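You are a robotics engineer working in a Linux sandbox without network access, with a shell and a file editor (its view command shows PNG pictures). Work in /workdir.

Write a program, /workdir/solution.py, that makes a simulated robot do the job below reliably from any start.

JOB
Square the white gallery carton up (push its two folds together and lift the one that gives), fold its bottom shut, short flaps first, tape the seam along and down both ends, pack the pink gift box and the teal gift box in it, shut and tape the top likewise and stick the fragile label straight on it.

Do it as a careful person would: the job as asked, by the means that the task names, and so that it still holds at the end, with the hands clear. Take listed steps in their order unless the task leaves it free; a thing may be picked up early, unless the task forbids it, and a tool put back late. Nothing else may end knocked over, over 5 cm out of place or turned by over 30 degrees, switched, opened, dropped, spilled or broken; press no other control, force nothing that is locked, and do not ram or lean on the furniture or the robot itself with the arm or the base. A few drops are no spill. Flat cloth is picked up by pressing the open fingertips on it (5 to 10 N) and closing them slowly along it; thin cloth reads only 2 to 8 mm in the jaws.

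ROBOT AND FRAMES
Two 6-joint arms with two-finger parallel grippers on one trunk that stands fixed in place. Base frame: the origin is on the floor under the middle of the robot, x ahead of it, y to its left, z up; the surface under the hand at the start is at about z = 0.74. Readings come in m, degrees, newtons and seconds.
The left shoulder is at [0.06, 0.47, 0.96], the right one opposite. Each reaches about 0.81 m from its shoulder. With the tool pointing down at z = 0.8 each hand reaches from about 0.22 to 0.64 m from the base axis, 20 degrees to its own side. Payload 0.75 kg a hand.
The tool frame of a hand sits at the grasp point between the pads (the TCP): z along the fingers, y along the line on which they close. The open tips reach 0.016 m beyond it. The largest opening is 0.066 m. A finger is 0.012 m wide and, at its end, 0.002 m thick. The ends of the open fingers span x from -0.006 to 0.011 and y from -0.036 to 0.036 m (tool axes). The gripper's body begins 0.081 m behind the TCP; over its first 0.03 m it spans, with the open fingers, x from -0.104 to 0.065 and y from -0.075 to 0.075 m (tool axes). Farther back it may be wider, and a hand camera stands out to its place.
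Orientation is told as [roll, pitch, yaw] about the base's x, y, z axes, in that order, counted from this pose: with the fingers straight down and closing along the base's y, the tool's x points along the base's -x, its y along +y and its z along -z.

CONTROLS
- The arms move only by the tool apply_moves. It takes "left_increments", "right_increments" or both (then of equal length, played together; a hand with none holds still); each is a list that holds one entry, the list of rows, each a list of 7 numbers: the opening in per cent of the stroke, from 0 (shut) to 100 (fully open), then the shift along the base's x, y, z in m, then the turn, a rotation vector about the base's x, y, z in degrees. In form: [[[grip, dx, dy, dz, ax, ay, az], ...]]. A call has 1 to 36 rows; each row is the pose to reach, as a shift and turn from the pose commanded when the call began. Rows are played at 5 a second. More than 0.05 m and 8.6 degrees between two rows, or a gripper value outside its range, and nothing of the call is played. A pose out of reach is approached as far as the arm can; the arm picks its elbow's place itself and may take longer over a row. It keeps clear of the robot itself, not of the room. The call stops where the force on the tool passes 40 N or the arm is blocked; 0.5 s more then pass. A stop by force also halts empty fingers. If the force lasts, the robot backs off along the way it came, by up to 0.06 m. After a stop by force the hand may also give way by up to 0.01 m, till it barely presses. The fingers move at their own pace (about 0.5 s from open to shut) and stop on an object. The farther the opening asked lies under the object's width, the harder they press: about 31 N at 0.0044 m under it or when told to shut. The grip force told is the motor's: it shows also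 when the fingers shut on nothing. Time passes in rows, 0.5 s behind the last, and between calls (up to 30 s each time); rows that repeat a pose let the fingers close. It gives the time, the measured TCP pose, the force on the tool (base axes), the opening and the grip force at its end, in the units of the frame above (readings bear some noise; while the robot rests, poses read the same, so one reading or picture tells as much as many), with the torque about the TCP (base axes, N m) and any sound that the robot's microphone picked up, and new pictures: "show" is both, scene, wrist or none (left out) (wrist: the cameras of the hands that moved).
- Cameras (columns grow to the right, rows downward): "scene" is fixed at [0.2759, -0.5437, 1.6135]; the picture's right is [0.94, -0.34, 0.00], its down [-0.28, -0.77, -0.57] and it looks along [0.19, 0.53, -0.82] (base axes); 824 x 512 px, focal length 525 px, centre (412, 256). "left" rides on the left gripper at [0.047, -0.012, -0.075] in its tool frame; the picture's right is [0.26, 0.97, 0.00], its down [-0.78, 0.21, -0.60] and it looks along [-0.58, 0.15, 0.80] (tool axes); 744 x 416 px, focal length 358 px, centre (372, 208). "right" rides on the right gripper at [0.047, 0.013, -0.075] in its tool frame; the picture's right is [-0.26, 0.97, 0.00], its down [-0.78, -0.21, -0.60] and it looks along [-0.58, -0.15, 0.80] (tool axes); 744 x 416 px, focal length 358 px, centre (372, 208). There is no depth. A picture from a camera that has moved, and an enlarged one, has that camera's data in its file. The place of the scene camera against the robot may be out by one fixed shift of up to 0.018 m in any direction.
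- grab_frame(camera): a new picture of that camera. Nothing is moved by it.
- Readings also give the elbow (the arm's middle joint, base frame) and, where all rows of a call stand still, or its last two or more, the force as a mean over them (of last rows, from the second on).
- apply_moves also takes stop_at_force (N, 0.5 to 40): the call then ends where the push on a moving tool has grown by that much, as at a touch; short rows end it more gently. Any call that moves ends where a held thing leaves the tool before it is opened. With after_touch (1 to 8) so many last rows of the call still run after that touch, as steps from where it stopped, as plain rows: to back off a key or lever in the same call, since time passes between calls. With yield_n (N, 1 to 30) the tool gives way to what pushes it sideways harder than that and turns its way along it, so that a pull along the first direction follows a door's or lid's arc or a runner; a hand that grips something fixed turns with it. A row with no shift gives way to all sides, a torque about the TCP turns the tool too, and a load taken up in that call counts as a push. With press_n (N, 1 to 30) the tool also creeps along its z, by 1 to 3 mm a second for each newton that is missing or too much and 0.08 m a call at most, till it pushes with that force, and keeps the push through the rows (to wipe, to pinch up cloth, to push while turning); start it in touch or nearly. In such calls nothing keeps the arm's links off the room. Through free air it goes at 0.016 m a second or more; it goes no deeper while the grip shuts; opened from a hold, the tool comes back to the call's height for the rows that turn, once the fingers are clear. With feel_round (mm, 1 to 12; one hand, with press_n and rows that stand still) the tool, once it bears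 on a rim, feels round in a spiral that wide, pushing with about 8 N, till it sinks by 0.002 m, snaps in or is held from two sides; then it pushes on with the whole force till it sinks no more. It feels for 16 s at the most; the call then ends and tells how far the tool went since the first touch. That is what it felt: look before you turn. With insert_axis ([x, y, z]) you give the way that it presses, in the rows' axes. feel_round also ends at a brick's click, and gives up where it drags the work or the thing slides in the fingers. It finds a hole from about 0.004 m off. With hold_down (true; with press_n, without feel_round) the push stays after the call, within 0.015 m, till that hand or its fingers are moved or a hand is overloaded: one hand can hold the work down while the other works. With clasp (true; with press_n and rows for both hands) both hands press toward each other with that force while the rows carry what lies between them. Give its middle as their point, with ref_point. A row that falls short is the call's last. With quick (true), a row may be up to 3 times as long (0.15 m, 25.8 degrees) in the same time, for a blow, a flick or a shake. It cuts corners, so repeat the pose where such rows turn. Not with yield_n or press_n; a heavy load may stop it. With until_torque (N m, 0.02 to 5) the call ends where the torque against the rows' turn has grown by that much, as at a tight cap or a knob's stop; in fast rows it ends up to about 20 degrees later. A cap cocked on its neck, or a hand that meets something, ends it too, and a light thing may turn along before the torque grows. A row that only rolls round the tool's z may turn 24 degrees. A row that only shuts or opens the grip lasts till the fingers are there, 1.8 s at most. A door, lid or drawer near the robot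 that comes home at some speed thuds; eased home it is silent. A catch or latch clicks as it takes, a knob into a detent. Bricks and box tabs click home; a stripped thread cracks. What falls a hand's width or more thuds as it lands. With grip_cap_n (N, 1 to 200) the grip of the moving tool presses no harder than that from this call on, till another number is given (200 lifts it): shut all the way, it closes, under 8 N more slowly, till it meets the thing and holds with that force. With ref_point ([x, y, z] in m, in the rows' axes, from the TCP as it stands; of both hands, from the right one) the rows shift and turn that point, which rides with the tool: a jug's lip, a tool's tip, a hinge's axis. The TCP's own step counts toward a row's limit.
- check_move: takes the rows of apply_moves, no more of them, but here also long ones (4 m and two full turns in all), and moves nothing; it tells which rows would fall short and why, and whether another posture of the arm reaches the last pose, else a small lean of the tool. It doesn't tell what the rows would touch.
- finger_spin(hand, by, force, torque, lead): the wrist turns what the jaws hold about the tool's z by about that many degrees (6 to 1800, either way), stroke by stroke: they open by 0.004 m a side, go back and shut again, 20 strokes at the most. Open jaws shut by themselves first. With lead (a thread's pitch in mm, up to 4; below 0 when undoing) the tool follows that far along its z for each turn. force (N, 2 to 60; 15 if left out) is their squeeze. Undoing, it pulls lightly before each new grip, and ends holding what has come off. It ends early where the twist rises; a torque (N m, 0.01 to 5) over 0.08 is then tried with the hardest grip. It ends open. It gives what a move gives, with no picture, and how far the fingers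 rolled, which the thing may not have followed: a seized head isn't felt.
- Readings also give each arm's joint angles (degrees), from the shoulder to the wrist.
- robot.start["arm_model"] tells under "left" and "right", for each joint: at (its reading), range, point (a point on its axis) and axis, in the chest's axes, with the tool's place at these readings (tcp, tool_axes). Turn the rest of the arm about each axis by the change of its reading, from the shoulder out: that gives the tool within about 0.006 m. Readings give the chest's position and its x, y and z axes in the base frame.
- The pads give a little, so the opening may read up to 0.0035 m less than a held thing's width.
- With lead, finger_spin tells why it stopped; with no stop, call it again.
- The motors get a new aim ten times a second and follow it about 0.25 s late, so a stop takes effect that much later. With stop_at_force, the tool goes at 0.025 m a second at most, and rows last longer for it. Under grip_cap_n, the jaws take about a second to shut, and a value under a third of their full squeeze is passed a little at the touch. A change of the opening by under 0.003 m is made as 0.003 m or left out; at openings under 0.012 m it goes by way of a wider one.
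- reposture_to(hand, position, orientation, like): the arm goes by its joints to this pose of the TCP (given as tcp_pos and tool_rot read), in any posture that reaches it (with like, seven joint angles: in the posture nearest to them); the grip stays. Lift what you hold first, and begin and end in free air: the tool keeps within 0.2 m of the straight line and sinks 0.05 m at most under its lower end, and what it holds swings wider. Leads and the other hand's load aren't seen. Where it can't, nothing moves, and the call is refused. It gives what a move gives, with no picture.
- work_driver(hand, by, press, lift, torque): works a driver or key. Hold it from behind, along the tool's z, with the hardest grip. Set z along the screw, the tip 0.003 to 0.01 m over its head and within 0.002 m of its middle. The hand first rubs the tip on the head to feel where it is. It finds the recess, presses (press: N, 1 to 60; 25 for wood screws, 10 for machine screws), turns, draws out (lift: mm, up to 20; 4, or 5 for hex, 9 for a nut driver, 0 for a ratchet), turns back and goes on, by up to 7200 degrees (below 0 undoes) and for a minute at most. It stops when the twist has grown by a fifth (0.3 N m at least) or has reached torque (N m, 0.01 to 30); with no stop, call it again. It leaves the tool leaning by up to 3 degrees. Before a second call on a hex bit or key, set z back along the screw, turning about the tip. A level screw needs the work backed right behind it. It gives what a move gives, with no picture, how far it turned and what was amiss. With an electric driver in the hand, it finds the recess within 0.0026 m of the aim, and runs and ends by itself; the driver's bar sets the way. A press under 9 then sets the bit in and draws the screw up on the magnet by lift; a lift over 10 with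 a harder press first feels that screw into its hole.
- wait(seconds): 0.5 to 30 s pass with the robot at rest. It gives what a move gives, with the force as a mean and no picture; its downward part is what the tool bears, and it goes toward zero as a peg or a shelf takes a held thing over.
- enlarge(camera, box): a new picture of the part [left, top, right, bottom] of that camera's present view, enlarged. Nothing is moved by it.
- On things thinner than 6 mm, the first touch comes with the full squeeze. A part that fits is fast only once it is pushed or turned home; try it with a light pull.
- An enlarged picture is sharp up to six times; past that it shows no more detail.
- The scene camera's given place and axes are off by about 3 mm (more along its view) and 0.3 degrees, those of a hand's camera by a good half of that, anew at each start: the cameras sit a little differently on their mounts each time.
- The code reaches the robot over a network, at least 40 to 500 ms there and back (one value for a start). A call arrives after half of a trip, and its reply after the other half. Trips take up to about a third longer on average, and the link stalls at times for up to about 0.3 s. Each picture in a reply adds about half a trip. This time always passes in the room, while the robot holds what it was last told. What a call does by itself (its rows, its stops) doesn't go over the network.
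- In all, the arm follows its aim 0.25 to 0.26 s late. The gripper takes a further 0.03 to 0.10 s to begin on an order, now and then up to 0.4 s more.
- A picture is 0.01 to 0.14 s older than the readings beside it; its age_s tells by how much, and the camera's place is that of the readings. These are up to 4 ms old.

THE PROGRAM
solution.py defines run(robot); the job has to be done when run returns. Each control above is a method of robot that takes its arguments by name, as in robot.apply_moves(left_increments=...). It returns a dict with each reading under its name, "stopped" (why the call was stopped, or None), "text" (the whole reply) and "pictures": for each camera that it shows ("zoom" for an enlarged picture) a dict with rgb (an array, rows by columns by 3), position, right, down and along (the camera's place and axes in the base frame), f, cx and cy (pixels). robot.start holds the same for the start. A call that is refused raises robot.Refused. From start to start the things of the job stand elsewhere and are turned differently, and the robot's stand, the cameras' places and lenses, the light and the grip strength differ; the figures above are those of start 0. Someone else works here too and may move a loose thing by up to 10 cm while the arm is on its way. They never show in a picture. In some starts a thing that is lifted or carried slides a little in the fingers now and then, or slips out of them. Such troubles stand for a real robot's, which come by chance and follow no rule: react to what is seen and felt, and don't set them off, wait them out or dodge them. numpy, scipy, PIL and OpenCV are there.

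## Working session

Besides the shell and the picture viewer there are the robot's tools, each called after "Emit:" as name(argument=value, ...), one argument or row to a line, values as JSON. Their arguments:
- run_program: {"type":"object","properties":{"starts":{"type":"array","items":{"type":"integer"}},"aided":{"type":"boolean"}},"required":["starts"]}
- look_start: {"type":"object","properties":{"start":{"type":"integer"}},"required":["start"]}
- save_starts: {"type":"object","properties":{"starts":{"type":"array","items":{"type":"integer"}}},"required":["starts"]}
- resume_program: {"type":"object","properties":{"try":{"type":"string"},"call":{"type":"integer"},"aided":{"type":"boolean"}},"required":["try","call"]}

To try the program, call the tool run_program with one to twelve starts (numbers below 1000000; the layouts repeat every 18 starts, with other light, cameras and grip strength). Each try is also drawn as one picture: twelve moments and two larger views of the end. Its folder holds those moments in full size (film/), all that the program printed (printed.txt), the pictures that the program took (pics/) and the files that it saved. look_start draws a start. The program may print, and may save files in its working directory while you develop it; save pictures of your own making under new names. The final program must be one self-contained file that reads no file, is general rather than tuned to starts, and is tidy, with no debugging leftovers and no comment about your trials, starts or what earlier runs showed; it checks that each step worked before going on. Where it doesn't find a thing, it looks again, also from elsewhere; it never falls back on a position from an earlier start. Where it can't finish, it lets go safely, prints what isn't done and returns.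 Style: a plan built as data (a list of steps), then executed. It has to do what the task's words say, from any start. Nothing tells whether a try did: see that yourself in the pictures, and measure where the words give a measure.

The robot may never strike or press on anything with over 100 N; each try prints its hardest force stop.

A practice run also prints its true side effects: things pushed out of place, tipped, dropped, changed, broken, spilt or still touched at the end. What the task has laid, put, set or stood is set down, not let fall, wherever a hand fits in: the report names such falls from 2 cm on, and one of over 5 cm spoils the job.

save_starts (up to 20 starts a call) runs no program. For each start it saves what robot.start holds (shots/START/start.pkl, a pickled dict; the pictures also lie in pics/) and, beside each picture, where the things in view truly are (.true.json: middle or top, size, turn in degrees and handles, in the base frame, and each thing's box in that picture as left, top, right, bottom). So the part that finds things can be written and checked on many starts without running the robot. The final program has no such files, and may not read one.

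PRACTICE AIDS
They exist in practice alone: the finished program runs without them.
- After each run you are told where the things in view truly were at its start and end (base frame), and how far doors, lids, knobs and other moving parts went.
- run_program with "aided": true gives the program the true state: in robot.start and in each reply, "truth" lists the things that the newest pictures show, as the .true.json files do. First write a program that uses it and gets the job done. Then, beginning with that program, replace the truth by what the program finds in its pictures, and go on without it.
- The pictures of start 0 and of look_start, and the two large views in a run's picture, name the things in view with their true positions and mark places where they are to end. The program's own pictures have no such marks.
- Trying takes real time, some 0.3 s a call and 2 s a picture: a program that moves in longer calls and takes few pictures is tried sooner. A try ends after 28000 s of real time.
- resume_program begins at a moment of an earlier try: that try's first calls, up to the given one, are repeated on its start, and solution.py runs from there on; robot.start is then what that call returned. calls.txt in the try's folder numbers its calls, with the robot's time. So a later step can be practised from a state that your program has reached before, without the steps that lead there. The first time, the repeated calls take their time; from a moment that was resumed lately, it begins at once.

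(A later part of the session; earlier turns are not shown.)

```bash
cd /workdir; cat src/a_geom.py src/b_arm.py src/c_view.py src/d_rig.py
```

```text
import re

import cv2
import numpy as np
from scipy.ndimage import map_coordinates
from scipy.optimize import least_squares
from scipy.spatial.transform import Rotation

# ---------------------------------------------------------------- geometry

X, Y, Z = np.eye(3)
DOWN = np.diag([-1.0, 1.0, -1.0])    # tool axes with the fingers straight down


class Trouble(Exception):
    """A step could not be done or did not work."""


def vec(*values):
    return np.array(values, float)


def unit(v):
    v = np.asarray(v, float)
    return v / np.linalg.norm(v, axis=-1, keepdims=True)


def about(axis, degrees):
    """Rotation matrices about a coordinate axis, for one angle or many."""
    a = np.radians(degrees)
    m = np.zeros(np.shape(a) + (3, 3))
    i, j = (axis + 1) % 3, (axis + 2) % 3
    m[..., axis, axis] = 1
    m[..., i, i] = m[..., j, j] = np.cos(a)
    m[..., j, i] = np.sin(a)
    m[..., i, j] = -np.sin(a)
    return m


def rx(degrees):
    return about(0, degrees)


def ry(degrees):
    return about(1, degrees)


def rz(degrees):
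    return about(2, degrees)


def spin(rotvec):
    return Rotation.from_rotvec(rotvec, degrees=True).as_matrix()


def rotvec(matrix):
    return Rotation.from_matrix(matrix).as_rotvec(degrees=True)


def angle_between(a, b):
    return np.linalg.norm(rotvec(b @ a.T))


def blend(a, b, t):
    return spin(t * rotvec(b @ a.T)) @ a


def wrap(degrees, period=360):
    return (degrees + period / 2) % period - period / 2


def cosd(degrees):
    return np.cos(np.radians(degrees))


def sind(degrees):
    return np.sin(np.radians(degrees))


def heading(v):
    return np.degrees(np.arctan2(v[1], v[0]))


def aimed(yaw, pitch=0.0, roll=0.0):
    """Tool axes with the fingers raised by pitch from straight down toward yaw."""
    return rz(yaw) @ ry(-pitch) @ DOWN @ rz(roll)


def tool_axes(along, closing):
    """Tool axes from the way the fingers point and the line on which they close."""
    z = unit(along)
    y = unit(closing - z * np.dot(closing, z))
    return np.column_stack([np.cross(y, z), y, z])


class Frame:
    """A place and axes; calling it maps its own coordinates to the parent's."""

    def __init__(self, p, R=np.eye(3)):
        self.p, self.R = np.array(p, float), np.array(R, float)

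    def __call__(self, *point):
        return self.p + np.asarray(point[0] if len(point) == 1 else point, float) @ self.R.T

    def __matmul__(self, other):
        return Frame(self(other.p), self.R @ other.R)

    def __add__(self, shift):
        return Frame(self.p + shift, self.R)

    def __sub__(self, shift):
        return Frame(self.p - shift, self.R)

    def local(self, points):
        return (np.asarray(points, float) - self.p) @ self.R

    def inverse(self):
        return Frame(-self.p @ self.R, self.R.T)

    def turned(self, R, pivot):
        return Frame(pivot + R @ (self.p - pivot), R @ self.R)

    def toward(self, other, t):
        return Frame(self.p + (other.p - self.p) * t, blend(self.R, other.R, t))


def placed(point, R, tool_point):
    """The tool frame with axes R that has its own tool_point at point."""
    return Frame(point - R @ tool_point, R)


# -------------------------------------------------------------------- arms

HANDS = ('left', 'right')
STROKE = 0.066
JOINT_LOW = vec(-173, -102, 4, -173, -103, -173)
JOINT_HIGH = vec(173, 68, 176, 173, 124, 173)
JOINT_FRICTION = vec(0.22, 1.0, 0.5, 0.28, 0.3, 0.28)    # degrees of lag either way
JOINT_PLAY = vec(0.08, 0.08, 0.1, 0.3, 0.2, 0.4)         # misses too small to mend
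UPPER_ARM, FOREARM, HAND_LENGTH = vec(0.06, 0, 0.3), 0.3, 0.2
FLANGE = np.array([[0, 0, 1], [0, 1, 0], [-1, 0, 0.0]])
TIP = vec(0.005, 0, 0.017)    # the middle of the shut fingers' end, in tool axes


def other(hand):
    return HANDS[hand == 'left']


def fingertip(side, opening=STROKE):
    """The end of the finger on the tool's +y (side 1) or -y (side -1) side."""
    return TIP + Y * side * opening / 2


def joint_sag(q):
    return vec(0, 0.5 + 1.35 * sind(q[1] + 11.3), 0.35, 0, 0, 0)


class Arm:
    """Kinematics of one arm, as read (nominal) and as it truly stands."""

    def __init__(self, name):
        self.name = name
        self.side = 1 if name == 'left' else -1
        self.shoulder = vec(0.06, 0.47 * self.side, 0.96)
        self.errors = np.zeros(15)    # joint offsets, shoulder shift (mm), camera shift (mm) and turn

    def chain(self, q):
        """Elbow, wrist, TCP and tool axes for one row of joint angles or many."""
        q, s = np.asarray(q, float), -self.side
        R = rz(s * q[..., 0]) @ ry(q[..., 1])
        elbow = self.shoulder + R @ UPPER_ARM
        R = R @ ry(q[..., 2] - 90)
        wrist = elbow + FOREARM * R[..., 0]
        R = R @ rx(s * q[..., 3]) @ ry(q[..., 4]) @ rx(s * q[..., 5]) @ FLANGE
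        return elbow, wrist, wrist + HAND_LENGTH * R[..., 2], R

    def nominal(self, q):
        return Frame(*self.chain(q)[2:])

    def pose(self, q, errors=None):
        e = self.errors if errors is None else errors
        return self.nominal(q + e[:6]) + e[6:9] / 1000

    def solve_nominal(self, p, R):
        """Joint angles for one tool pose or many; NaN where it is too far."""
        s = -self.side
        w = p - HAND_LENGTH * R[..., 2] - self.shoulder
        a, b, d = np.linalg.norm(UPPER_ARM), FOREARM, np.linalg.norm(w, axis=-1)
        bend = np.degrees(np.arctan2(UPPER_ARM[0], UPPER_ARM[2]))
        with np.errstate(invalid='ignore'):
            at_shoulder = np.degrees(np.arccos((a * a + d * d - b * b) / (2 * a * d)))
            at_elbow = np.degrees(np.arccos((a * a + b * b - d * d) / (2 * a * b)))
        waist = np.degrees(np.arctan2(w[..., 1], w[..., 0]))
        lean = np.degrees(np.arctan2(np.hypot(w[..., 0], w[..., 1]), w[..., 2])) - at_shoulder - bend
        elbow = 180 - at_elbow + bend
        M = np.swapaxes(rz(waist) @ ry(lean + elbow - 90), -1, -2) @ R @ FLANGE.T
        return np.stack([s * waist, lean, elbow,
                         s * np.degrees(np.arctan2(M[..., 1, 0], -M[..., 2, 0])),
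                         np.degrees(np.arccos(np.clip(M[..., 0, 0], -1, 1))),
                         s * np.degrees(np.arctan2(M[..., 0, 1], M[..., 0, 2]))], -1)

    def solve(self, frames):
        """Joint readings along a path of true tool frames, for both postures of the wrist."""
        p, R = np.array([f.p for f in frames]), np.array([f.R for f in frames])
        q = self.solve_nominal(p - self.errors[6:9] / 1000, R)
        both = np.array([q, flipped(q)]) - self.errors[:6]
        return both[:, :1] + np.cumsum(wrap(np.diff(both, axis=1, prepend=both[:, :1])), axis=1)

    def follow(self, frames, start):
        """Joint readings along a path that begins at start; raises Trouble if the arm cannot follow it."""
        q = min(self.solve(frames), key=lambda q: np.abs(wrap(q[0] - start)).sum())
        q = q - 360 * np.round((q[0] - start) / 360)
        bad = ~(leeway(q) >= -1)
        if bad.any():
            i = int(np.argmax(bad))
            raise Trouble(f'the {self.name} hand cannot reach {frames[i].p.round(3)} (joints {q[i].round()})')
        return q


def flipped(q):
    """The other posture of the wrist for the same tool pose."""
    return wrap(q * vec(1, 1, 1, 1, -1, 1) + vec(0, 0, 0, 180, 0, 180))


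def leeway(q):
    """Degrees left to the nearest joint limit."""
    return np.minimum(q - JOINT_LOW, JOINT_HIGH - q).min(-1)


# ----------------------------------------------------------------- cameras

CAMERA_PLACE = {'left': vec(0.047, -0.012, -0.075), 'right': vec(0.047, 0.013, -0.075)}


class View:
    """A picture, with the camera's place as told and as it truly is."""

    def __init__(self, picture, arm=None, q=None):
        self.rgb = np.asarray(picture['rgb'])[..., :3]
        self.f, self.centre = picture['f'], vec(picture['cx'], picture['cy']) - 0.5
        axes = np.column_stack([picture['right'], picture['down'], picture['along']])
        self.told = Frame(picture['position'], Rotation.from_matrix(axes).as_matrix())
        self.arm, self.q, self.frame = arm, q, self.told

    def camera(self, errors):
        """The camera's true frame, given the errors of its arm or, for the scene camera, its own."""
        if self.arm is None:
            return Frame(self.told.p + errors[:3] / 1000, spin(errors[3:]) @ self.told.R)
        mount = self.arm.nominal(self.q).inverse() @ self.told
        return self.arm.pose(self.q, errors) @ Frame(mount.p + errors[9:12] / 1000, spin(errors[12:]) @ mount.R)

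    def project(self, points, frame=None):
        d = (frame or self.frame).local(points)
        return self.centre + self.f * d[..., :2] / np.maximum(d[..., 2:], 1e-3)

    def rays(self, pixels):
        u = (np.asarray(pixels, float) - self.centre) / self.f
        return np.concatenate([u, np.ones_like(u[..., :1])], -1) @ self.frame.R.T

    def onto(self, pixels, z):
        """The points at height z that these pixels show."""
        d = self.rays(pixels)
        return self.frame.p + d * (z - self.frame.p[2]) / d[..., 2:]

    def sample(self, image, points, outside=0):
        """The image resampled at a grid of points in the room."""
        u = self.project(points).astype(np.float32)
        return cv2.remap(image, u[..., 0], u[..., 1], cv2.INTER_LINEAR, borderValue=outside)


# ------------------------------------------------------------------ motion

class Drive:
    """How far each joint's order has to lead it against sag and friction; learnt on the way."""

    def __init__(self):
        self.up, self.down = JOINT_FRICTION.copy(), -JOINT_FRICTION
        self.way = np.zeros(6)         # the way each joint last went, from -1 to 1
        self.learnt_at = np.full(6, 999.0)

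    def order(self, q, way):
        return q - joint_sag(q) + (1 + way) / 2 * self.up + (1 - way) / 2 * self.down

    def learn(self, q, miss):
        miss = 0.6 * np.clip(miss, -1.5, 1.5) * (np.abs(self.way) > 0.8)
        elsewhere = np.abs(q - self.learnt_at).max() > 8
        self.up += miss * ((self.way > 0) | elsewhere)
        self.down += miss * ((self.way < 0) | elsewhere)
        middle, half = (self.up + self.down) / 2, (self.up - self.down) / 2
        half = np.clip(half, 0.4 * JOINT_FRICTION, 1.8 * JOINT_FRICTION)
        self.up, self.down, self.learnt_at = middle + half, middle - half, q


class Rig:
    """Moves the hands to true poses."""

    def __init__(self, robot):
        self.robot, self.reading = robot, dict(robot.start)
        self.arms = {h: Arm(h) for h in HANDS}
        self.drives = {h: Drive() for h in HANDS}
        self.goal = {h: self.q(h) for h in HANDS}         # joint readings aimed at
        self.command = {h: None for h in HANDS}           # what the robot was last told
        self.opening = {h: STROKE for h in HANDS}
        self.scene_errors = np.zeros(6)

    def call(self, name, **arguments):
        try:
            reply = getattr(self.robot, name)(**arguments)
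        except self.robot.Refused as refusal:
            raise Trouble(f'{name} was refused: {refusal}')
        self.reading.update(reply)
        return reply

    def read_pose(self, h):
        R = Rotation.from_euler('xyz', self.reading[h + '_tool_rot'], degrees=True).as_matrix()
        return Frame(self.reading[h + '_tcp_pos'], R @ DOWN)

    def q(self, h):
        """The joint readings, refined by the tool pose, which is told more finely."""
        coarse = np.delete(np.array(self.reading[h + '_joint angles'], float), 2)
        pose = self.read_pose(h)
        fine = self.arms[h].solve_nominal(pose.p, pose.R)
        return next((q for q in (fine, flipped(fine)) if np.abs(q - coarse).max() < 0.5), coarse)

    def pose(self, h):
        return self.arms[h].pose(self.q(h))

    def aim(self, h):
        return self.arms[h].pose(self.goal[h])

    def force(self, h):
        return np.array(self.reading[h + '_ft_force'], float)

    def width(self, h):
        return self.reading[h + '_gripper_width']

    def view(self, camera, picture=None):
        picture = picture or self.call('grab_frame', camera=camera)['pictures'][camera]
        view = View(picture) if camera == 'scene' else View(picture, self.arms[camera], self.q(camera))
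        view.frame = view.camera(self.scene_errors if camera == 'scene' else self.arms[camera].errors)
        return view

    def repose(self, h, q):
        """Goes to joint angles by an absolute order, after which the command is known exactly."""
        pose = self.arms[h].nominal(q)
        rpy = Rotation.from_matrix(pose.R @ DOWN).as_euler('xyz', degrees=True)
        self.call('reposture_to', hand=h, position=pose.p.tolist(), orientation=rpy.tolist(),
                  like=np.insert(q, 2, 0).tolist())
        self.command[h], self.goal[h], self.drives[h].way = pose, self.q(h), np.zeros(6)

    def orders(self, tracks):
        """Rows of {hand: (ordered pose, opening, joint angles, way)}, each short enough to be played."""
        last = {h: (self.command[h], self.opening[h], self.goal[h], self.drives[h].way) for h in tracks}
        rows = []
        for i in range(len(next(iter(tracks.values()))[0])):
            row = {}
            for h, (joints, openings) in tracks.items():
                step, way = joints[i] - last[h][2], last[h][3]
                way = way + (np.sign(step) - way) * (1 - np.exp(-(step / 0.03) ** 2))
                row[h] = self.arms[h].nominal(self.drives[h].order(joints[i], way)), openings[i], joints[i], way
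            n = 1 + int(max(max(np.linalg.norm(row[h][0].p - last[h][0].p) / 0.049,
                                angle_between(row[h][0].R, last[h][0].R) / 8.4) for h in row))
            rows += [{h: (last[h][0].toward(row[h][0], k / n), *row[h][1:]) for h in row} for k in range(1, n + 1)]
            last = row
        return rows

    def play(self, tracks, hold=0, **options):
        """Plays {hand: (rows of joint angles, openings)}; returns the reason of a stop, or None."""
        rows = self.orders(tracks)
        rows += rows[-1:] * hold
        for part in np.array_split(np.array(rows), -(-len(rows) // 36)):
            increments = {h + '_increments': [[[float(np.clip(100 * row[h][1] / STROKE, 0, 100)),
                                                *(row[h][0].p - self.command[h].p).tolist(),
                                                *rotvec(row[h][0].R @ self.command[h].R.T).tolist()] for row in part]]
                          for h in tracks}
            stopped = self.call('apply_moves', **increments, **options)['stopped']
            if stopped:
                found = re.search(r'row (\d+)', stopped)
                last = part[min(int(found.group(1)), len(part)) - 1] if found else part[0]
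                for h in tracks:
                    self.opening[h], self.goal[h], self.drives[h].way = last[h][1], self.q(h), np.zeros(6)
                    self.command[h] = self.arms[h].nominal(self.goal[h] - joint_sag(self.goal[h]))
                return stopped
            for h in tracks:
                self.command[h], self.opening[h], self.goal[h], self.drives[h].way = part[-1][h]
        return None

    def move(self, step=0.03, turn=5.5, hold=0, options=None, **paths):
        """Moves one hand or both along straight pieces. A waypoint is a Frame,
        an opening, or both as a pair; the hands reach their n-th waypoints together."""
        paths = {h: w if isinstance(w, list) else [w] for h, w in paths.items()}
        now = {h: (self.aim(h), self.opening[h]) for h in paths}
        frames, openings = {h: [now[h][0]] for h in paths}, {h: [] for h in paths}
        for i in range(max(map(len, paths.values()))):
            then = {}
            for h, path in paths.items():
                w = path[min(i, len(path) - 1)]
                then[h] = w if isinstance(w, tuple) else (w, now[h][1]) if isinstance(w, Frame) else (now[h][0], w)
            n = max(1, *(int(np.ceil(max(np.linalg.norm(then[h][0].p - now[h][0].p) / step,
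                                         angle_between(now[h][0].R, then[h][0].R) / turn) - 1e-6)) for h in paths))
            for h in paths:
                for t in np.arange(1, n + 1) / n:
                    frames[h].append(now[h][0].toward(then[h][0], t))
                    openings[h].append(now[h][1] + (then[h][1] - now[h][1]) * t)
            now = then
        tracks = {h: (self.arms[h].follow(frames[h], self.goal[h])[1:], openings[h]) for h in paths}
        return self.play(tracks, hold, **(options or {}))

    def sweep(self, h, corners, opening=None):
        """Follows straight pieces in joint space."""
        arm, rows, q = self.arms[h], [], self.goal[h]
        for corner in corners:
            line = q + (corner - q) * np.linspace(0, 1, 41)[:, None]
            _, _, p, R = arm.chain(line)
            cost = np.max([np.linalg.norm(np.diff(p, axis=0), axis=1) / 0.034,
                           np.linalg.norm(rotvec(R[1:] @ R[:-1].transpose(0, 2, 1)), axis=1) / 6.0,
                           np.abs(np.diff(line, axis=0)).max(1) / 8.0], axis=0) + 1e-9
            total = np.r_[0, np.cumsum(cost)]
            n = int(np.ceil(total[-1]))
            rows += [q + (corner - q) * np.interp(total[-1] * (k + 1) / n, total, np.linspace(0, 1, 41))
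                     for k in range(n)]
            q = corner
        return self.play({h: (rows, [self.opening[h] if opening is None else opening] * len(rows))})

    def settle(self, *hands, within=0.001, tries=3):
        """Removes what is left of the tracking error, in free air."""
        for _ in range(tries):
            tracks = {}
            for h in hands:
                q, goal = self.q(h), self.goal[h]
                if np.abs(self.aim(h)(TIP) - self.pose(h)(TIP)).max() > within:
                    self.drives[h].learn(q, goal - q)
                    tracks[h] = [goal], [self.opening[h]]
                    self.goal[h] = np.where(np.abs(goal - q) > JOINT_PLAY, q, goal)
            if not tracks:
                return
            self.play(tracks)
```

```bash
cd /workdir; cat src/e_space.py src/f_mover.py src/g_things.py dev/devrig.py dev/mk dev/see
```

```text
# -------------------------------------------------------------- free space


class Boxes:
    """Oriented boxes: middles, axes and half sizes, with any leading dimensions."""

    def __init__(self, middle, axes, half):
        self.middle, self.axes, self.half = middle, axes, np.broadcast_to(half, middle.shape)

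    @staticmethod
    def spanning(*spans):
        """Boxes along the axes, each given as (x0, x1, y0, y1, z0, z1)."""
        s = np.array(spans, float).reshape(-1, 3, 2)
        return Boxes(s.mean(2), np.tile(np.eye(3), (len(s), 1, 1)), np.abs(s[..., 1] - s[..., 0]) / 2)

    @staticmethod
    def join(parts):
        return Boxes(np.concatenate([b.middle for b in parts], -2), np.concatenate([b.axes for b in parts], -3),
                     np.concatenate([b.half for b in parts], -2))

    def carried(self, p, R):
        """The boxes, moved by one pose or by many."""
        return Boxes(p[..., None, :] + self.middle @ np.swapaxes(R, -1, -2), R[..., None, :, :] @ self.axes, self.half)

    def at(self, frame):
        return self.carried(frame.p, frame.R)

    def gaps(self, other, most=0.05):
        """For each of many poses of these boxes, their least separation from the others, capped."""
        shape = self.middle.shape[:1] + other.middle.shape[-2:]
        middle, half = np.broadcast_to(other.middle, shape), np.broadcast_to(other.half, shape)
        axes = np.broadcast_to(other.axes, shape + (3,))
        offset = np.einsum('nakj,nkji->naki', self.middle[:, :, None] - middle[:, None], axes)
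        rough = np.linalg.norm(np.maximum(np.abs(offset) - half[:, None], 0), axis=-1)
        n, a, k = np.nonzero(rough - np.linalg.norm(self.half, axis=-1)[..., None] < most)
        t, ha, hb = offset[n, a, k], self.half[n, a], half[n, k]
        edges = np.swapaxes(self.axes[n, a], -1, -2) @ axes[n, k]
        crossed = np.cross(edges[:, :, None], np.eye(3)).reshape(-1, 9, 3)
        length = np.linalg.norm(crossed, axis=-1, keepdims=True)
        normals = np.concatenate([edges, np.broadcast_to(np.eye(3), edges.shape),
                                  np.where(length > 1e-3, crossed / np.maximum(length, 1e-3), X)], 1)
        apart = (np.abs(normals @ t[..., None]) - np.abs(normals) @ hb[..., None]
                 - np.abs(normals @ np.swapaxes(edges, -1, -2)) @ ha[..., None]).max((1, 2))
        gaps = np.full(shape[0], float(most))
        np.minimum.at(gaps, n, apart)
        return gaps


HAND_BODY = Boxes.spanning((-0.030, 0.032, -0.076, 0.076, -0.104, -0.079),    # rail
                           (-0.114, 0.014, -0.025, 0.025, -0.143, -0.101),    # motor and depth camera
                           (0.030, 0.068, -0.033, 0.033, -0.098, -0.076),     # small camera
                           (-0.035, 0.035, -0.035, 0.035, -0.235, -0.140))    # wrist
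FINGER_SLICES = ((-0.004, 0.014, 0.008, 0.000, 0.017), (-0.009, 0.019, 0.015, -0.020, 0.000),
                 (-0.015, 0.026, 0.025, -0.045, -0.020), (-0.027, 0.032, 0.028, -0.079, -0.045))
TABLE_TOP = 0.74
TABLE = Boxes.spanning((0.17, 1.3, -1, 1, 0.6, TABLE_TOP))
TRUNK = Boxes.spanning((-0.3, 0.17, -0.62, 0.62, 0.5, 0.833))


def hand_boxes(opening, skip=0):
    """The hand in tool axes, without the first skip slices of its fingers."""
    fingers = [(x0, x1, side * opening / 2, side * (opening / 2 + thick), z0, z1)
               for x0, x1, thick, z0, z1 in FINGER_SLICES[skip:] for side in (1, -1)]
    return Boxes.join([HAND_BODY, Boxes.spanning(*fingers)]) if fingers else HAND_BODY


def link_boxes(a, b, radius):
    along = unit(b - a)
    across = unit(np.cross(Z + 0.01 * X, along))
    half = np.linalg.norm(b - a, axis=-1, keepdims=True) / 2 * X + radius * vec(0.7, 1, 1)
    axes = np.stack([along, across, np.cross(along, across)], -1)
    return Boxes(((a + b) / 2)[..., None, :], axes[..., None, :, :], half[..., None, :])


def arm_boxes(arm, q, tool):
    """The arm at these joint readings, with the boxes that ride on its tool."""
    elbow, wrist, p, R = arm.chain(q + arm.errors[:6])
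    shift = arm.errors[6:9] / 1000
    return Boxes.join([tool.carried(p + shift, R), link_boxes(elbow + shift, wrist + shift, 0.038),
                       link_boxes(arm.shoulder + 0 * elbow, elbow, 0.04)])


def find_route(start, goal, gaps, margin=0.015):
    """Corners of a way in joint space along which gaps(q) stays over the margin,
    or over as much of it as the two ends have themselves."""
    ends = gaps(np.array([start, goal]))
    if ends[1] < -0.002:
        raise Trouble('there is no room for the hand')
    weight = vec(1, 1, 0.7, 0.4, 0.5, 0.3)

    def free(a, b):
        q = a + (b - a) * np.linspace(0, 1, 2 + int(np.abs((b - a) * weight).max() / 1.0))[:, None]
        need = np.minimum(*(gap - 0.001 + 0.0008 * np.abs((q - end) * weight).max(1)
                            for gap, end in zip(ends, (start, goal))))
        return (gaps(q) >= np.minimum(need, margin)).all()

    if free(start, goal):
        return [goal]
    random = np.random.default_rng(0)
    trees = [[start], [-1]], [[goal], [-1]]
    low = np.maximum(np.minimum(start, goal) - vec(35, 45, 35, 50, 45, 60), JOINT_LOW)
    high = np.minimum(np.maximum(start, goal) + vec(35, 15, 35, 50, 45, 60), JOINT_HIGH)
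    for i in range(4000):
        (nodes, parents), (others, _) = trees[i % 2], trees[1 - i % 2]
        sample = random.uniform(low, high)
        near = int(np.argmin(np.linalg.norm((np.array(nodes) - sample) * weight, axis=1)))
        reach = random.choice([4, 10, 25]) / np.linalg.norm((sample - nodes[near]) * weight)
        new = nodes[near] + (sample - nodes[near]) * min(1, reach)
        if not free(nodes[near], new):
            continue
        nodes.append(new)
        parents.append(near)
        meet = int(np.argmin(np.linalg.norm((np.array(others) - new) * weight, axis=1)))
        if free(new, others[meet]):
            break
    else:
        raise Trouble('no free way was found for the arm')
    halves = []
    for (nodes, parents), k in zip(trees, (len(nodes) - 1, meet)[::1 - 2 * (i % 2)]):
        halves.append([])
        while k >= 0:
            halves[-1].append(nodes[k])
            k = parents[k]
    way = halves[0][::-1] + halves[1]
    for _ in range(60):
        if len(way) < 3:
            break
        a, b = np.sort(random.uniform(0, len(way) - 1, 2))
        qa, qb = (way[int(s)] + (way[int(s) + 1] - way[int(s)]) * (s % 1) for s in (a, b))
        if int(a) < int(b) and free(qa, qb):
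            way = way[:int(a) + 1] + [qa, qb] + way[int(b) + 1:]
    corners, k = [], 0
    while k < len(way) - 1:
        k = next(j for j in range(len(way) - 1, k, -1) if j == k + 1 or free(way[k], way[j]))
        corners.append(way[k])
    return corners


class Mover(Rig):
    """Finds postures and ways for the hands among the things on the table."""

    def __init__(self, robot):
        super().__init__(robot)
        self.things = {}                          # name: anything with a boxes() method
        self.loads = {h: None for h in HANDS}     # boxes that ride on a tool, in its axes

    def tool(self, h, opening=None, skip=0):
        hand = hand_boxes(self.opening[h] if opening is None else opening, skip)
        return hand if self.loads[h] is None else Boxes.join([hand, self.loads[h]])

    def surroundings(self, h, ignore=()):
        parts = [TRUNK] + [thing.boxes() for name, thing in self.things.items() if name not in ignore]
        if 'table' not in ignore:
            parts.append(TABLE)
        if other(h) not in ignore:
            parts.append(arm_boxes(self.arms[other(h)], self.goal[other(h)], self.tool(other(h))))
        return Boxes.join(parts)

    def rate(self, h, frames, tool, around):
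        """The better wrist posture for a path, as (score, joints, boxes); a score under 0 rules it out."""
        best = -np.inf, None, None
        for q in self.arms[h].solve(frames):
            if not leeway(q).min() > 1:
                continue
            ease = min(leeway(q).min() / 12, (np.abs(q[:, 4]).min() - 8) / 15, (q[:, 2].min() - 22) / 22)
            if ease < 0:
                continue
            boxes = arm_boxes(self.arms[h], q, tool)
            score = min(1, ease, boxes.gaps(around, 0.02).min() / 0.015)
            score *= 1 - np.abs(q[0] - self.goal[h]).sum() / 4000
            if score > best[0]:
                best = score, q, boxes
        return best

    def choose(self, h, path, options, opening=None, ignore=(), skip=2, keep=None):
        """Rates path(*option) for all options; gives the best as (option, joints), or the ranking's head."""
        tool, around = self.tool(h, opening, skip), self.surroundings(h, ignore)
        rated = [(self.rate(h, path(*option), tool, around), i, option) for i, option in enumerate(options)]
        rated = [(score * (1 - 0.15 * i / len(rated)), option, q, boxes)
                 for (score, q, boxes), i, option in rated if score > 0]
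        if not rated:
            raise Trouble(f'the {h} hand has no posture for {path.__name__.replace("_", " ")}')
        rated.sort(key=lambda r: -r[0])
        return rated[:keep] if keep else rated[0][1:3]

    def travel(self, h, q, opening=None, ignore=()):
        """Goes to these joint readings round whatever is in the way."""
        tool = self.tool(h, max(self.opening[h], opening or 0))
        around = self.surroundings(h, ignore)
        route = find_route(self.goal[h], q, lambda rows: arm_boxes(self.arms[h], rows, tool).gaps(around, 0.02))
        stopped = self.sweep(h, route, opening)
        if stopped:
            raise Trouble(f'the {h} arm was stopped on its way: {stopped}')

    def reach(self, h, frame, opening=None, ignore=()):
        def its_next_place():
            return [frame]
        self.travel(h, self.choose(h, its_next_place, [()], opening, ignore)[1][0], opening, ignore)


# ------------------------------------------------------------------ things

LENGTH, WIDTH, HEIGHT = 0.2, 0.14, 0.1       # the carton, between its creases
FLAP, CARD, INSET = 0.07, 0.0035, 0.003
SHORT, LONG, SIDES = (0, 180), (90, 270), (0, 90, 180, 270)
CREASE = {0: 0.047, 90: 0.051, 180: 0.047, 270: 0.051}    # from the middle of each wall
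GIFT = vec(0.125, 0.056, 0.034)
GIFT_SHAPE = Boxes.spanning((-GIFT[0] / 2, GIFT[0] / 2, -GIFT[1] / 2, GIFT[1] / 2, 0, GIFT[2]))
FEEDER_TOP = 0.075
FEEDER_SHAPE = Boxes.spanning((-0.06, 0.06, -0.059, 0.059, 0, FEEDER_TOP),
                              (-0.038, 0.038, -0.085, -0.059, FEEDER_TOP - 0.004, FEEDER_TOP))
BOARD_SHAPE = Boxes.spanning((0, 0.2, -0.23, 0.23, 0, 0.09), (0.03, 0.2, -0.23, 0.23, 0.09, 0.18),
                             (0.06, 0.2, -0.23, 0.23, 0.18, 0.27))
# The tape gun, lying on its side: x toward the nose, z along the rollers.
GUN_ROLL, GUN_ROLLER, ROLLER_RADIUS = vec(0.038, 0.0085, 0), vec(0.143, -0.0515, 0), 0.012
GUN_HANDLE_Y = -0.017
GUN_SHAPE = Boxes.spanning((-0.154, -0.024, -0.028, -0.006, -0.02, 0.02), (-0.016, 0.092, -0.03, 0.047, -0.029, 0.029),
                           (0, 0.076, -0.046, 0.063, -0.029, 0.029), (0.09, 0.134, -0.055, 0, -0.029, 0.026),
                           (0.131, 0.155, -0.0635, -0.0395, -0.029, 0.026))


class Thing:
    """A rigid thing: its frame and its shape in that frame."""

    def __init__(self, frame, shape):
        self.frame, self.shape = frame, shape

    def boxes(self):
        return self.shape.at(self.frame)


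class Carton:
    """The carton. Its frame lies in its middle, x along the seams, z toward the flaps in work.
    A wall is named by the heading of its outer face, a flap by its wall and its end (1 upper, -1 lower).
    Skew is how far the short walls are turned from square; flap angles count inward from straight."""

    def __init__(self, frame, skew=0.0, flaps=None):
        self.frame, self.skew = frame, skew
        self.flaps = dict(flaps or {(side, end): 0.0 for side in SIDES for end in (1, -1)})

    def wall(self, side):
        """A wall's frame: x out of its face, z toward the upper flaps."""
        if side in SHORT:
            R, middle = rz(side + self.skew), rz(side) @ X * LENGTH / 2
        else:
            R, middle = rz(side), rz(side + self.skew) @ X * WIDTH / 2
        return self.frame @ Frame(middle + R @ X * CARD / 2, R)

    def flap(self, side, end=1, angle=None):
        """A flap's frame: x out of its face, z from its crease to its edge."""
        angle = self.flaps[side, end] if angle is None else angle
        return self.wall(side) @ Frame(Z * end * CREASE[side], rx(90 - 90 * end) @ ry(-angle))

    def boxes(self):
        parts = []
        for side in SIDES:
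            half = (WIDTH if side in SHORT else LENGTH) / 2
            parts.append(Boxes.spanning((-CARD / 2, CARD / 2, -half, half, -CREASE[side], CREASE[side])).at(self.wall(side)))
            flap = Boxes.spanning((-CARD / 2, CARD / 2, INSET - half, half - INSET, 0, FLAP))
            parts += [flap.at(self.flap(side, end)) for end in (1, -1)]
        return Boxes.join(parts)


import os, glob, pickle, builtins
def print(*a):
    with open('log.txt','a') as f: f.write(' '.join(str(x) for x in a)+'\n')
np.set_printoptions(suppress=True,linewidth=200)
class _P(pickle.Pickler):
    def reducer_override(s,o):
        if isinstance(o,type) and o.__name__ in globals() and globals()[o.__name__] is o and o.__module__ not in('builtins',) and not o.__module__.startswith(('numpy','scipy')): return eval,(f'__import__("builtins")._G["{o.__name__}"]',)
        return NotImplemented
builtins._G=globals()
Arm.joints=lambda s,fr:max(s.solve(fr),key=lambda q:(leeway(q).min()>0)+0.5*(q[0,4]>0))
class Dev(Mover):
    def __init__(s,robot):
        s.arms={h:Arm(h) for h in HANDS}
        super().__init__(robot); s.n=0; s.truth={}; s.mem={}
        s.scene0={k:v for k,v in robot.start.get('pictures',{}).get('scene',{}).items() if k!='rgb'}
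        s.resumed=os.path.exists('/workdir/dev/resume.txt')
        if s.resumed:
            t,n=open('/workdir/dev/resume.txt').read().split()
            s.__dict__.update(pickle.load(open(glob.glob(f'/workdir/runs/{t}*')[0]+f'/st/{n}.pkl','rb'))); s.n=int(n); s.resumed=True
        s.note(robot.start)
    def note(s,r):
        for t in r.get('truth') or []: s.truth[t['name'].replace('white gallery ','')]=t
    def save(s):
        os.makedirs('st',exist_ok=True); d={k:v for k,v in s.__dict__.items() if k!='robot'}; d['reading']={k:v for k,v in s.reading.items() if k!='pictures'}
        with open(f'st/{s.n}.pkl','wb') as f: _P(f).dump(d)
    def call(s,name,**k):
        s.save(); r=super().call(name,**k); s.n+=1; s.note(r)
        extra=[l for l in r.get('text','').split('\n') if l and not l.startswith(('time','left_','right_','chest','left joints','right joints','stopped in','stops so far'))]
        if extra and name not in('grab_frame','enlarge'): print('TEXT',s.n,extra)
        if r.get('stopped'): print('STOP',s.n,r['stopped'][:110])
        return r
    def pic(s,c): return s.call('grab_frame',camera=c)['pictures'][c]
    def zoom(s,c,box): return s.call('enlarge',camera=c,box=[int(b) for b in box])['pictures']['zoom']
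    def peek(s,P,r=0.22):
        p=s.scene0; d=np.subtract(P,p['position']); z=d@p['along']; u,v=p['cx']+p['f']*(d@p['right'])/z,p['cy']+p['f']*(d@p['down'])/z; w=r*p['f']/z
        return s.zoom('scene',[max(0,u-w),max(0,v-w*0.7),min(824,u+w),min(512,v+w*0.7)])
    def st(s,*hs):
        for h in hs or HANDS:
            print(f"[{s.n}] t={s.reading['time']:.0f} {h[0]} p{s.pose(h).p.round(4)} e{((s.pose(h).p-s.aim(h).p)*1000).round().astype(int)} a{angle_between(s.pose(h).R,s.aim(h).R):.1f} F{s.force(h)} w{s.width(h)} g{s.reading[h+'_gripper_force']}")
    def th(s): return s.truth['carton left wall']['now']
    def cs(s,tag=''):
        t=s.truth; c=t.get('carton',{})
        f=lambda e:' '.join(f"{w[0].upper()}{t[k]['now']:.0f}" for w in ('left','right','front','back') for k in [f'carton {w} {e} flap'] if k in t)
        print(f'[{s.n}]{tag}',c.get('centre'),c.get('yaw'),c.get('tilt'),'th',s.th() if 'carton left wall' in t else '?','bot',f('bottom'),'top',f('top'))
    def known(s,start):
        for h in HANDS: s.arms[h].errors=np.array(CAL[start][h],float)
    def go(s,h,F,opening=None): return s.sweep(h,s.arms[h].joints([F]),opening)
CAL={6:{'left':[0.9,0.1,-0.3,-3.4,-0.8,0.5,-5.8,-4.4,-0.1,-0.3,0.4,0.8,0.5,0.3,0],'right':[-0.9,0,-0.2,2.5,-0.2,0.5,-0.9,-0.6,0,-0.2,-0.8,-0.1,0.1,0.3,0]},
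     7:{'left':[0.2,0.3,-0.7,-2.1,3.0,2.6,5.4,-2.9,-4.6,-2.7,0.2,-3.5,0.1,0,0],'right':[0.6,0.1,0.2,-1.5,1.3,-1.4,6.4,0.1,0.7,-1,0.2,0.7,0,0.2,0]},
     2:{'left':[0.1,0.2,-0.2,-0.5,0,-4.9,-1.2,0.2,0.4,-2.1,-0.8,2.6,0.2,0,0],'right':[0.1,0.4,0.2,-1.1,0.9,6.8,5.4,2.4,3.8,2.2,-0.2,-0.1,0,0,0]}}
def run(robot):
    g=Dev(robot)
    try: experiment(g)
    except Trouble as e:
        import traceback; print('TROUBLE',e,[f.lineno-EXP0 for f in traceback.extract_tb(e.__traceback__) if f.name=='experiment'])
    g.save(); print('end call',g.n)
def K_of(g):
    "carton frame from the truth: origin mid front wall inner face, x bottom->top, y toward left wall, z inward"
    t=g.truth; b,p=t['carton front bottom flap'],t['carton front top flap']
    x=unit(np.subtract(p['pivot'],b['pivot'])); y=unit(np.array(b['axis'],float)); x=unit(x-y*(x@y)); R=np.column_stack([x,y,np.cross(x,y)])
    return Frame(np.array(t['carton']['centre'])+R[:,2]*0.00175,R)

def load_truth(g):
    t=g.truth; F=lambda k:Frame([*t[k]['centre'][:2],TABLE_TOP],rz(t[k]['yaw']))
    for k,n in (('pink gift box','pink'),('teal gift box','teal')):
        if k in t: g.things[n]=Thing(F(k),GIFT_SHAPE)
    if 'label feeder' in t: g.things['feeder']=Thing(F('label feeder'),FEEDER_SHAPE)
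    if 'red tape gun' in t and t['red tape gun']['tilt']<2 and t['red tape gun']['centre'][2]<0.772: g.things['gun']=Thing(F('red tape gun')+Z*0.029,GUN_SHAPE)
    if 'board' not in g.things: c=t['carton']['centre']; g.things['board']=Thing(Frame(vec(c[0]+0.26,c[1]-0.08,TABLE_TOP)),BOARD_SHAPE)
class Tube:
    """The carton before it is stood up. Its frame lies in the middle of the lowest wall:
    x from the bottom flaps to the top flaps, y toward the left fold, z into the tube."""

    def __init__(self, frame, angle=2.0):
        self.frame, self.angle = frame, angle

    def shape(self):
        ends = (-HEIGHT / 2 - FLAP, HEIGHT / 2 + FLAP)
        rise = rx(-self.angle)
        parts = [Boxes.spanning((*ends, -LENGTH / 2, LENGTH / 2, -CARD, 0)),
                 Boxes.spanning((*ends, -LENGTH / 2, LENGTH / 2, 0, CARD)).at(Frame(rise @ Y * -WIDTH)),
                 Boxes.spanning((*ends, -WIDTH, 0, 0, CARD)).at(Frame(Y * LENGTH / 2, rise)),
                 Boxes.spanning((*ends, -WIDTH, 0, -CARD, 0)).at(Frame(-Y * LENGTH / 2, rise))]
        return Boxes.join(parts)

    def boxes(self):
        return self.shape().at(self.frame)



def true_carton(g,up='bottom',near=None):
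    "Carton from the truth, z toward the flaps named up; x heading nearest to near"
    if type(g.robot).__name__=='R' and isinstance(g.things.get('carton'),Carton): return g.things['carton']
    t=g.truth; K=K_of(g); th=g.th(); mid=K(rx(-th)@Y*-WIDTH/2)
    z=K.R[:,0]*(-1 if up=='bottom' else 1); x=K.R[:,1]
    if near is not None and x@rz(near)@X<0: x=-x
    R=np.column_stack([x,np.cross(z,x),z]); C=Carton(Frame(mid,R))
    e=(K.R@rx(-th)@-Y)@R; C.skew=wrap(heading(e)-90,180)
    C.names={}
    for w in ('left','right','front','back'):
        d={'left':K.R[:,1],'right':-K.R[:,1],'front':-K.R[:,2],'back':K.R[:,2]}[w]@R; side=int(round(heading(d)/90)*90)%360; C.names[side]=w
        for e in ('bottom','top'): C.flaps[side,1 if e==up else -1]=t[f'carton {w} {e} flap']['now']
    g.things['carton']=C
    return C
def cc(g,tag='',up='bottom',near=135):
    C=true_carton(g,up,near); F=C.frame
    print(f'[{g.n}]{tag}',F.p.round(4),f'psi {heading(F.R[:,0]):.1f} tilt {np.degrees(np.arccos(F.R[2,2])):.1f} skew {C.skew:.1f} up',[round(C.flaps[s,1]) for s in SIDES],'low',[round(C.flaps[s,-1]) for s in SIDES])
    return C
#!/bin/bash
# mk file [try call]
cd /workdir; cat src/[a-y]_*.py dev/devrig.py > solution.py; echo "EXP0=$(( $(wc -l < solution.py) + 1 ))" >> solution.py; cat $1 >> solution.py
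if [ -n "$2" ]; then echo "$2 $3" > dev/resume.txt; else rm -f dev/resume.txt; fi
python3 dev/dry.py ${DRY:-6} $V
#!/bin/bash
# see [n last pics] [cols] [scale]
cd /workdir; d=$(dev/last); cat $d/log.txt; python3 dev/mont.py pics/m.png ${2:-2} ${3:-0.7} $(ls $d/pics/*.png | tail -${1:-4})
```

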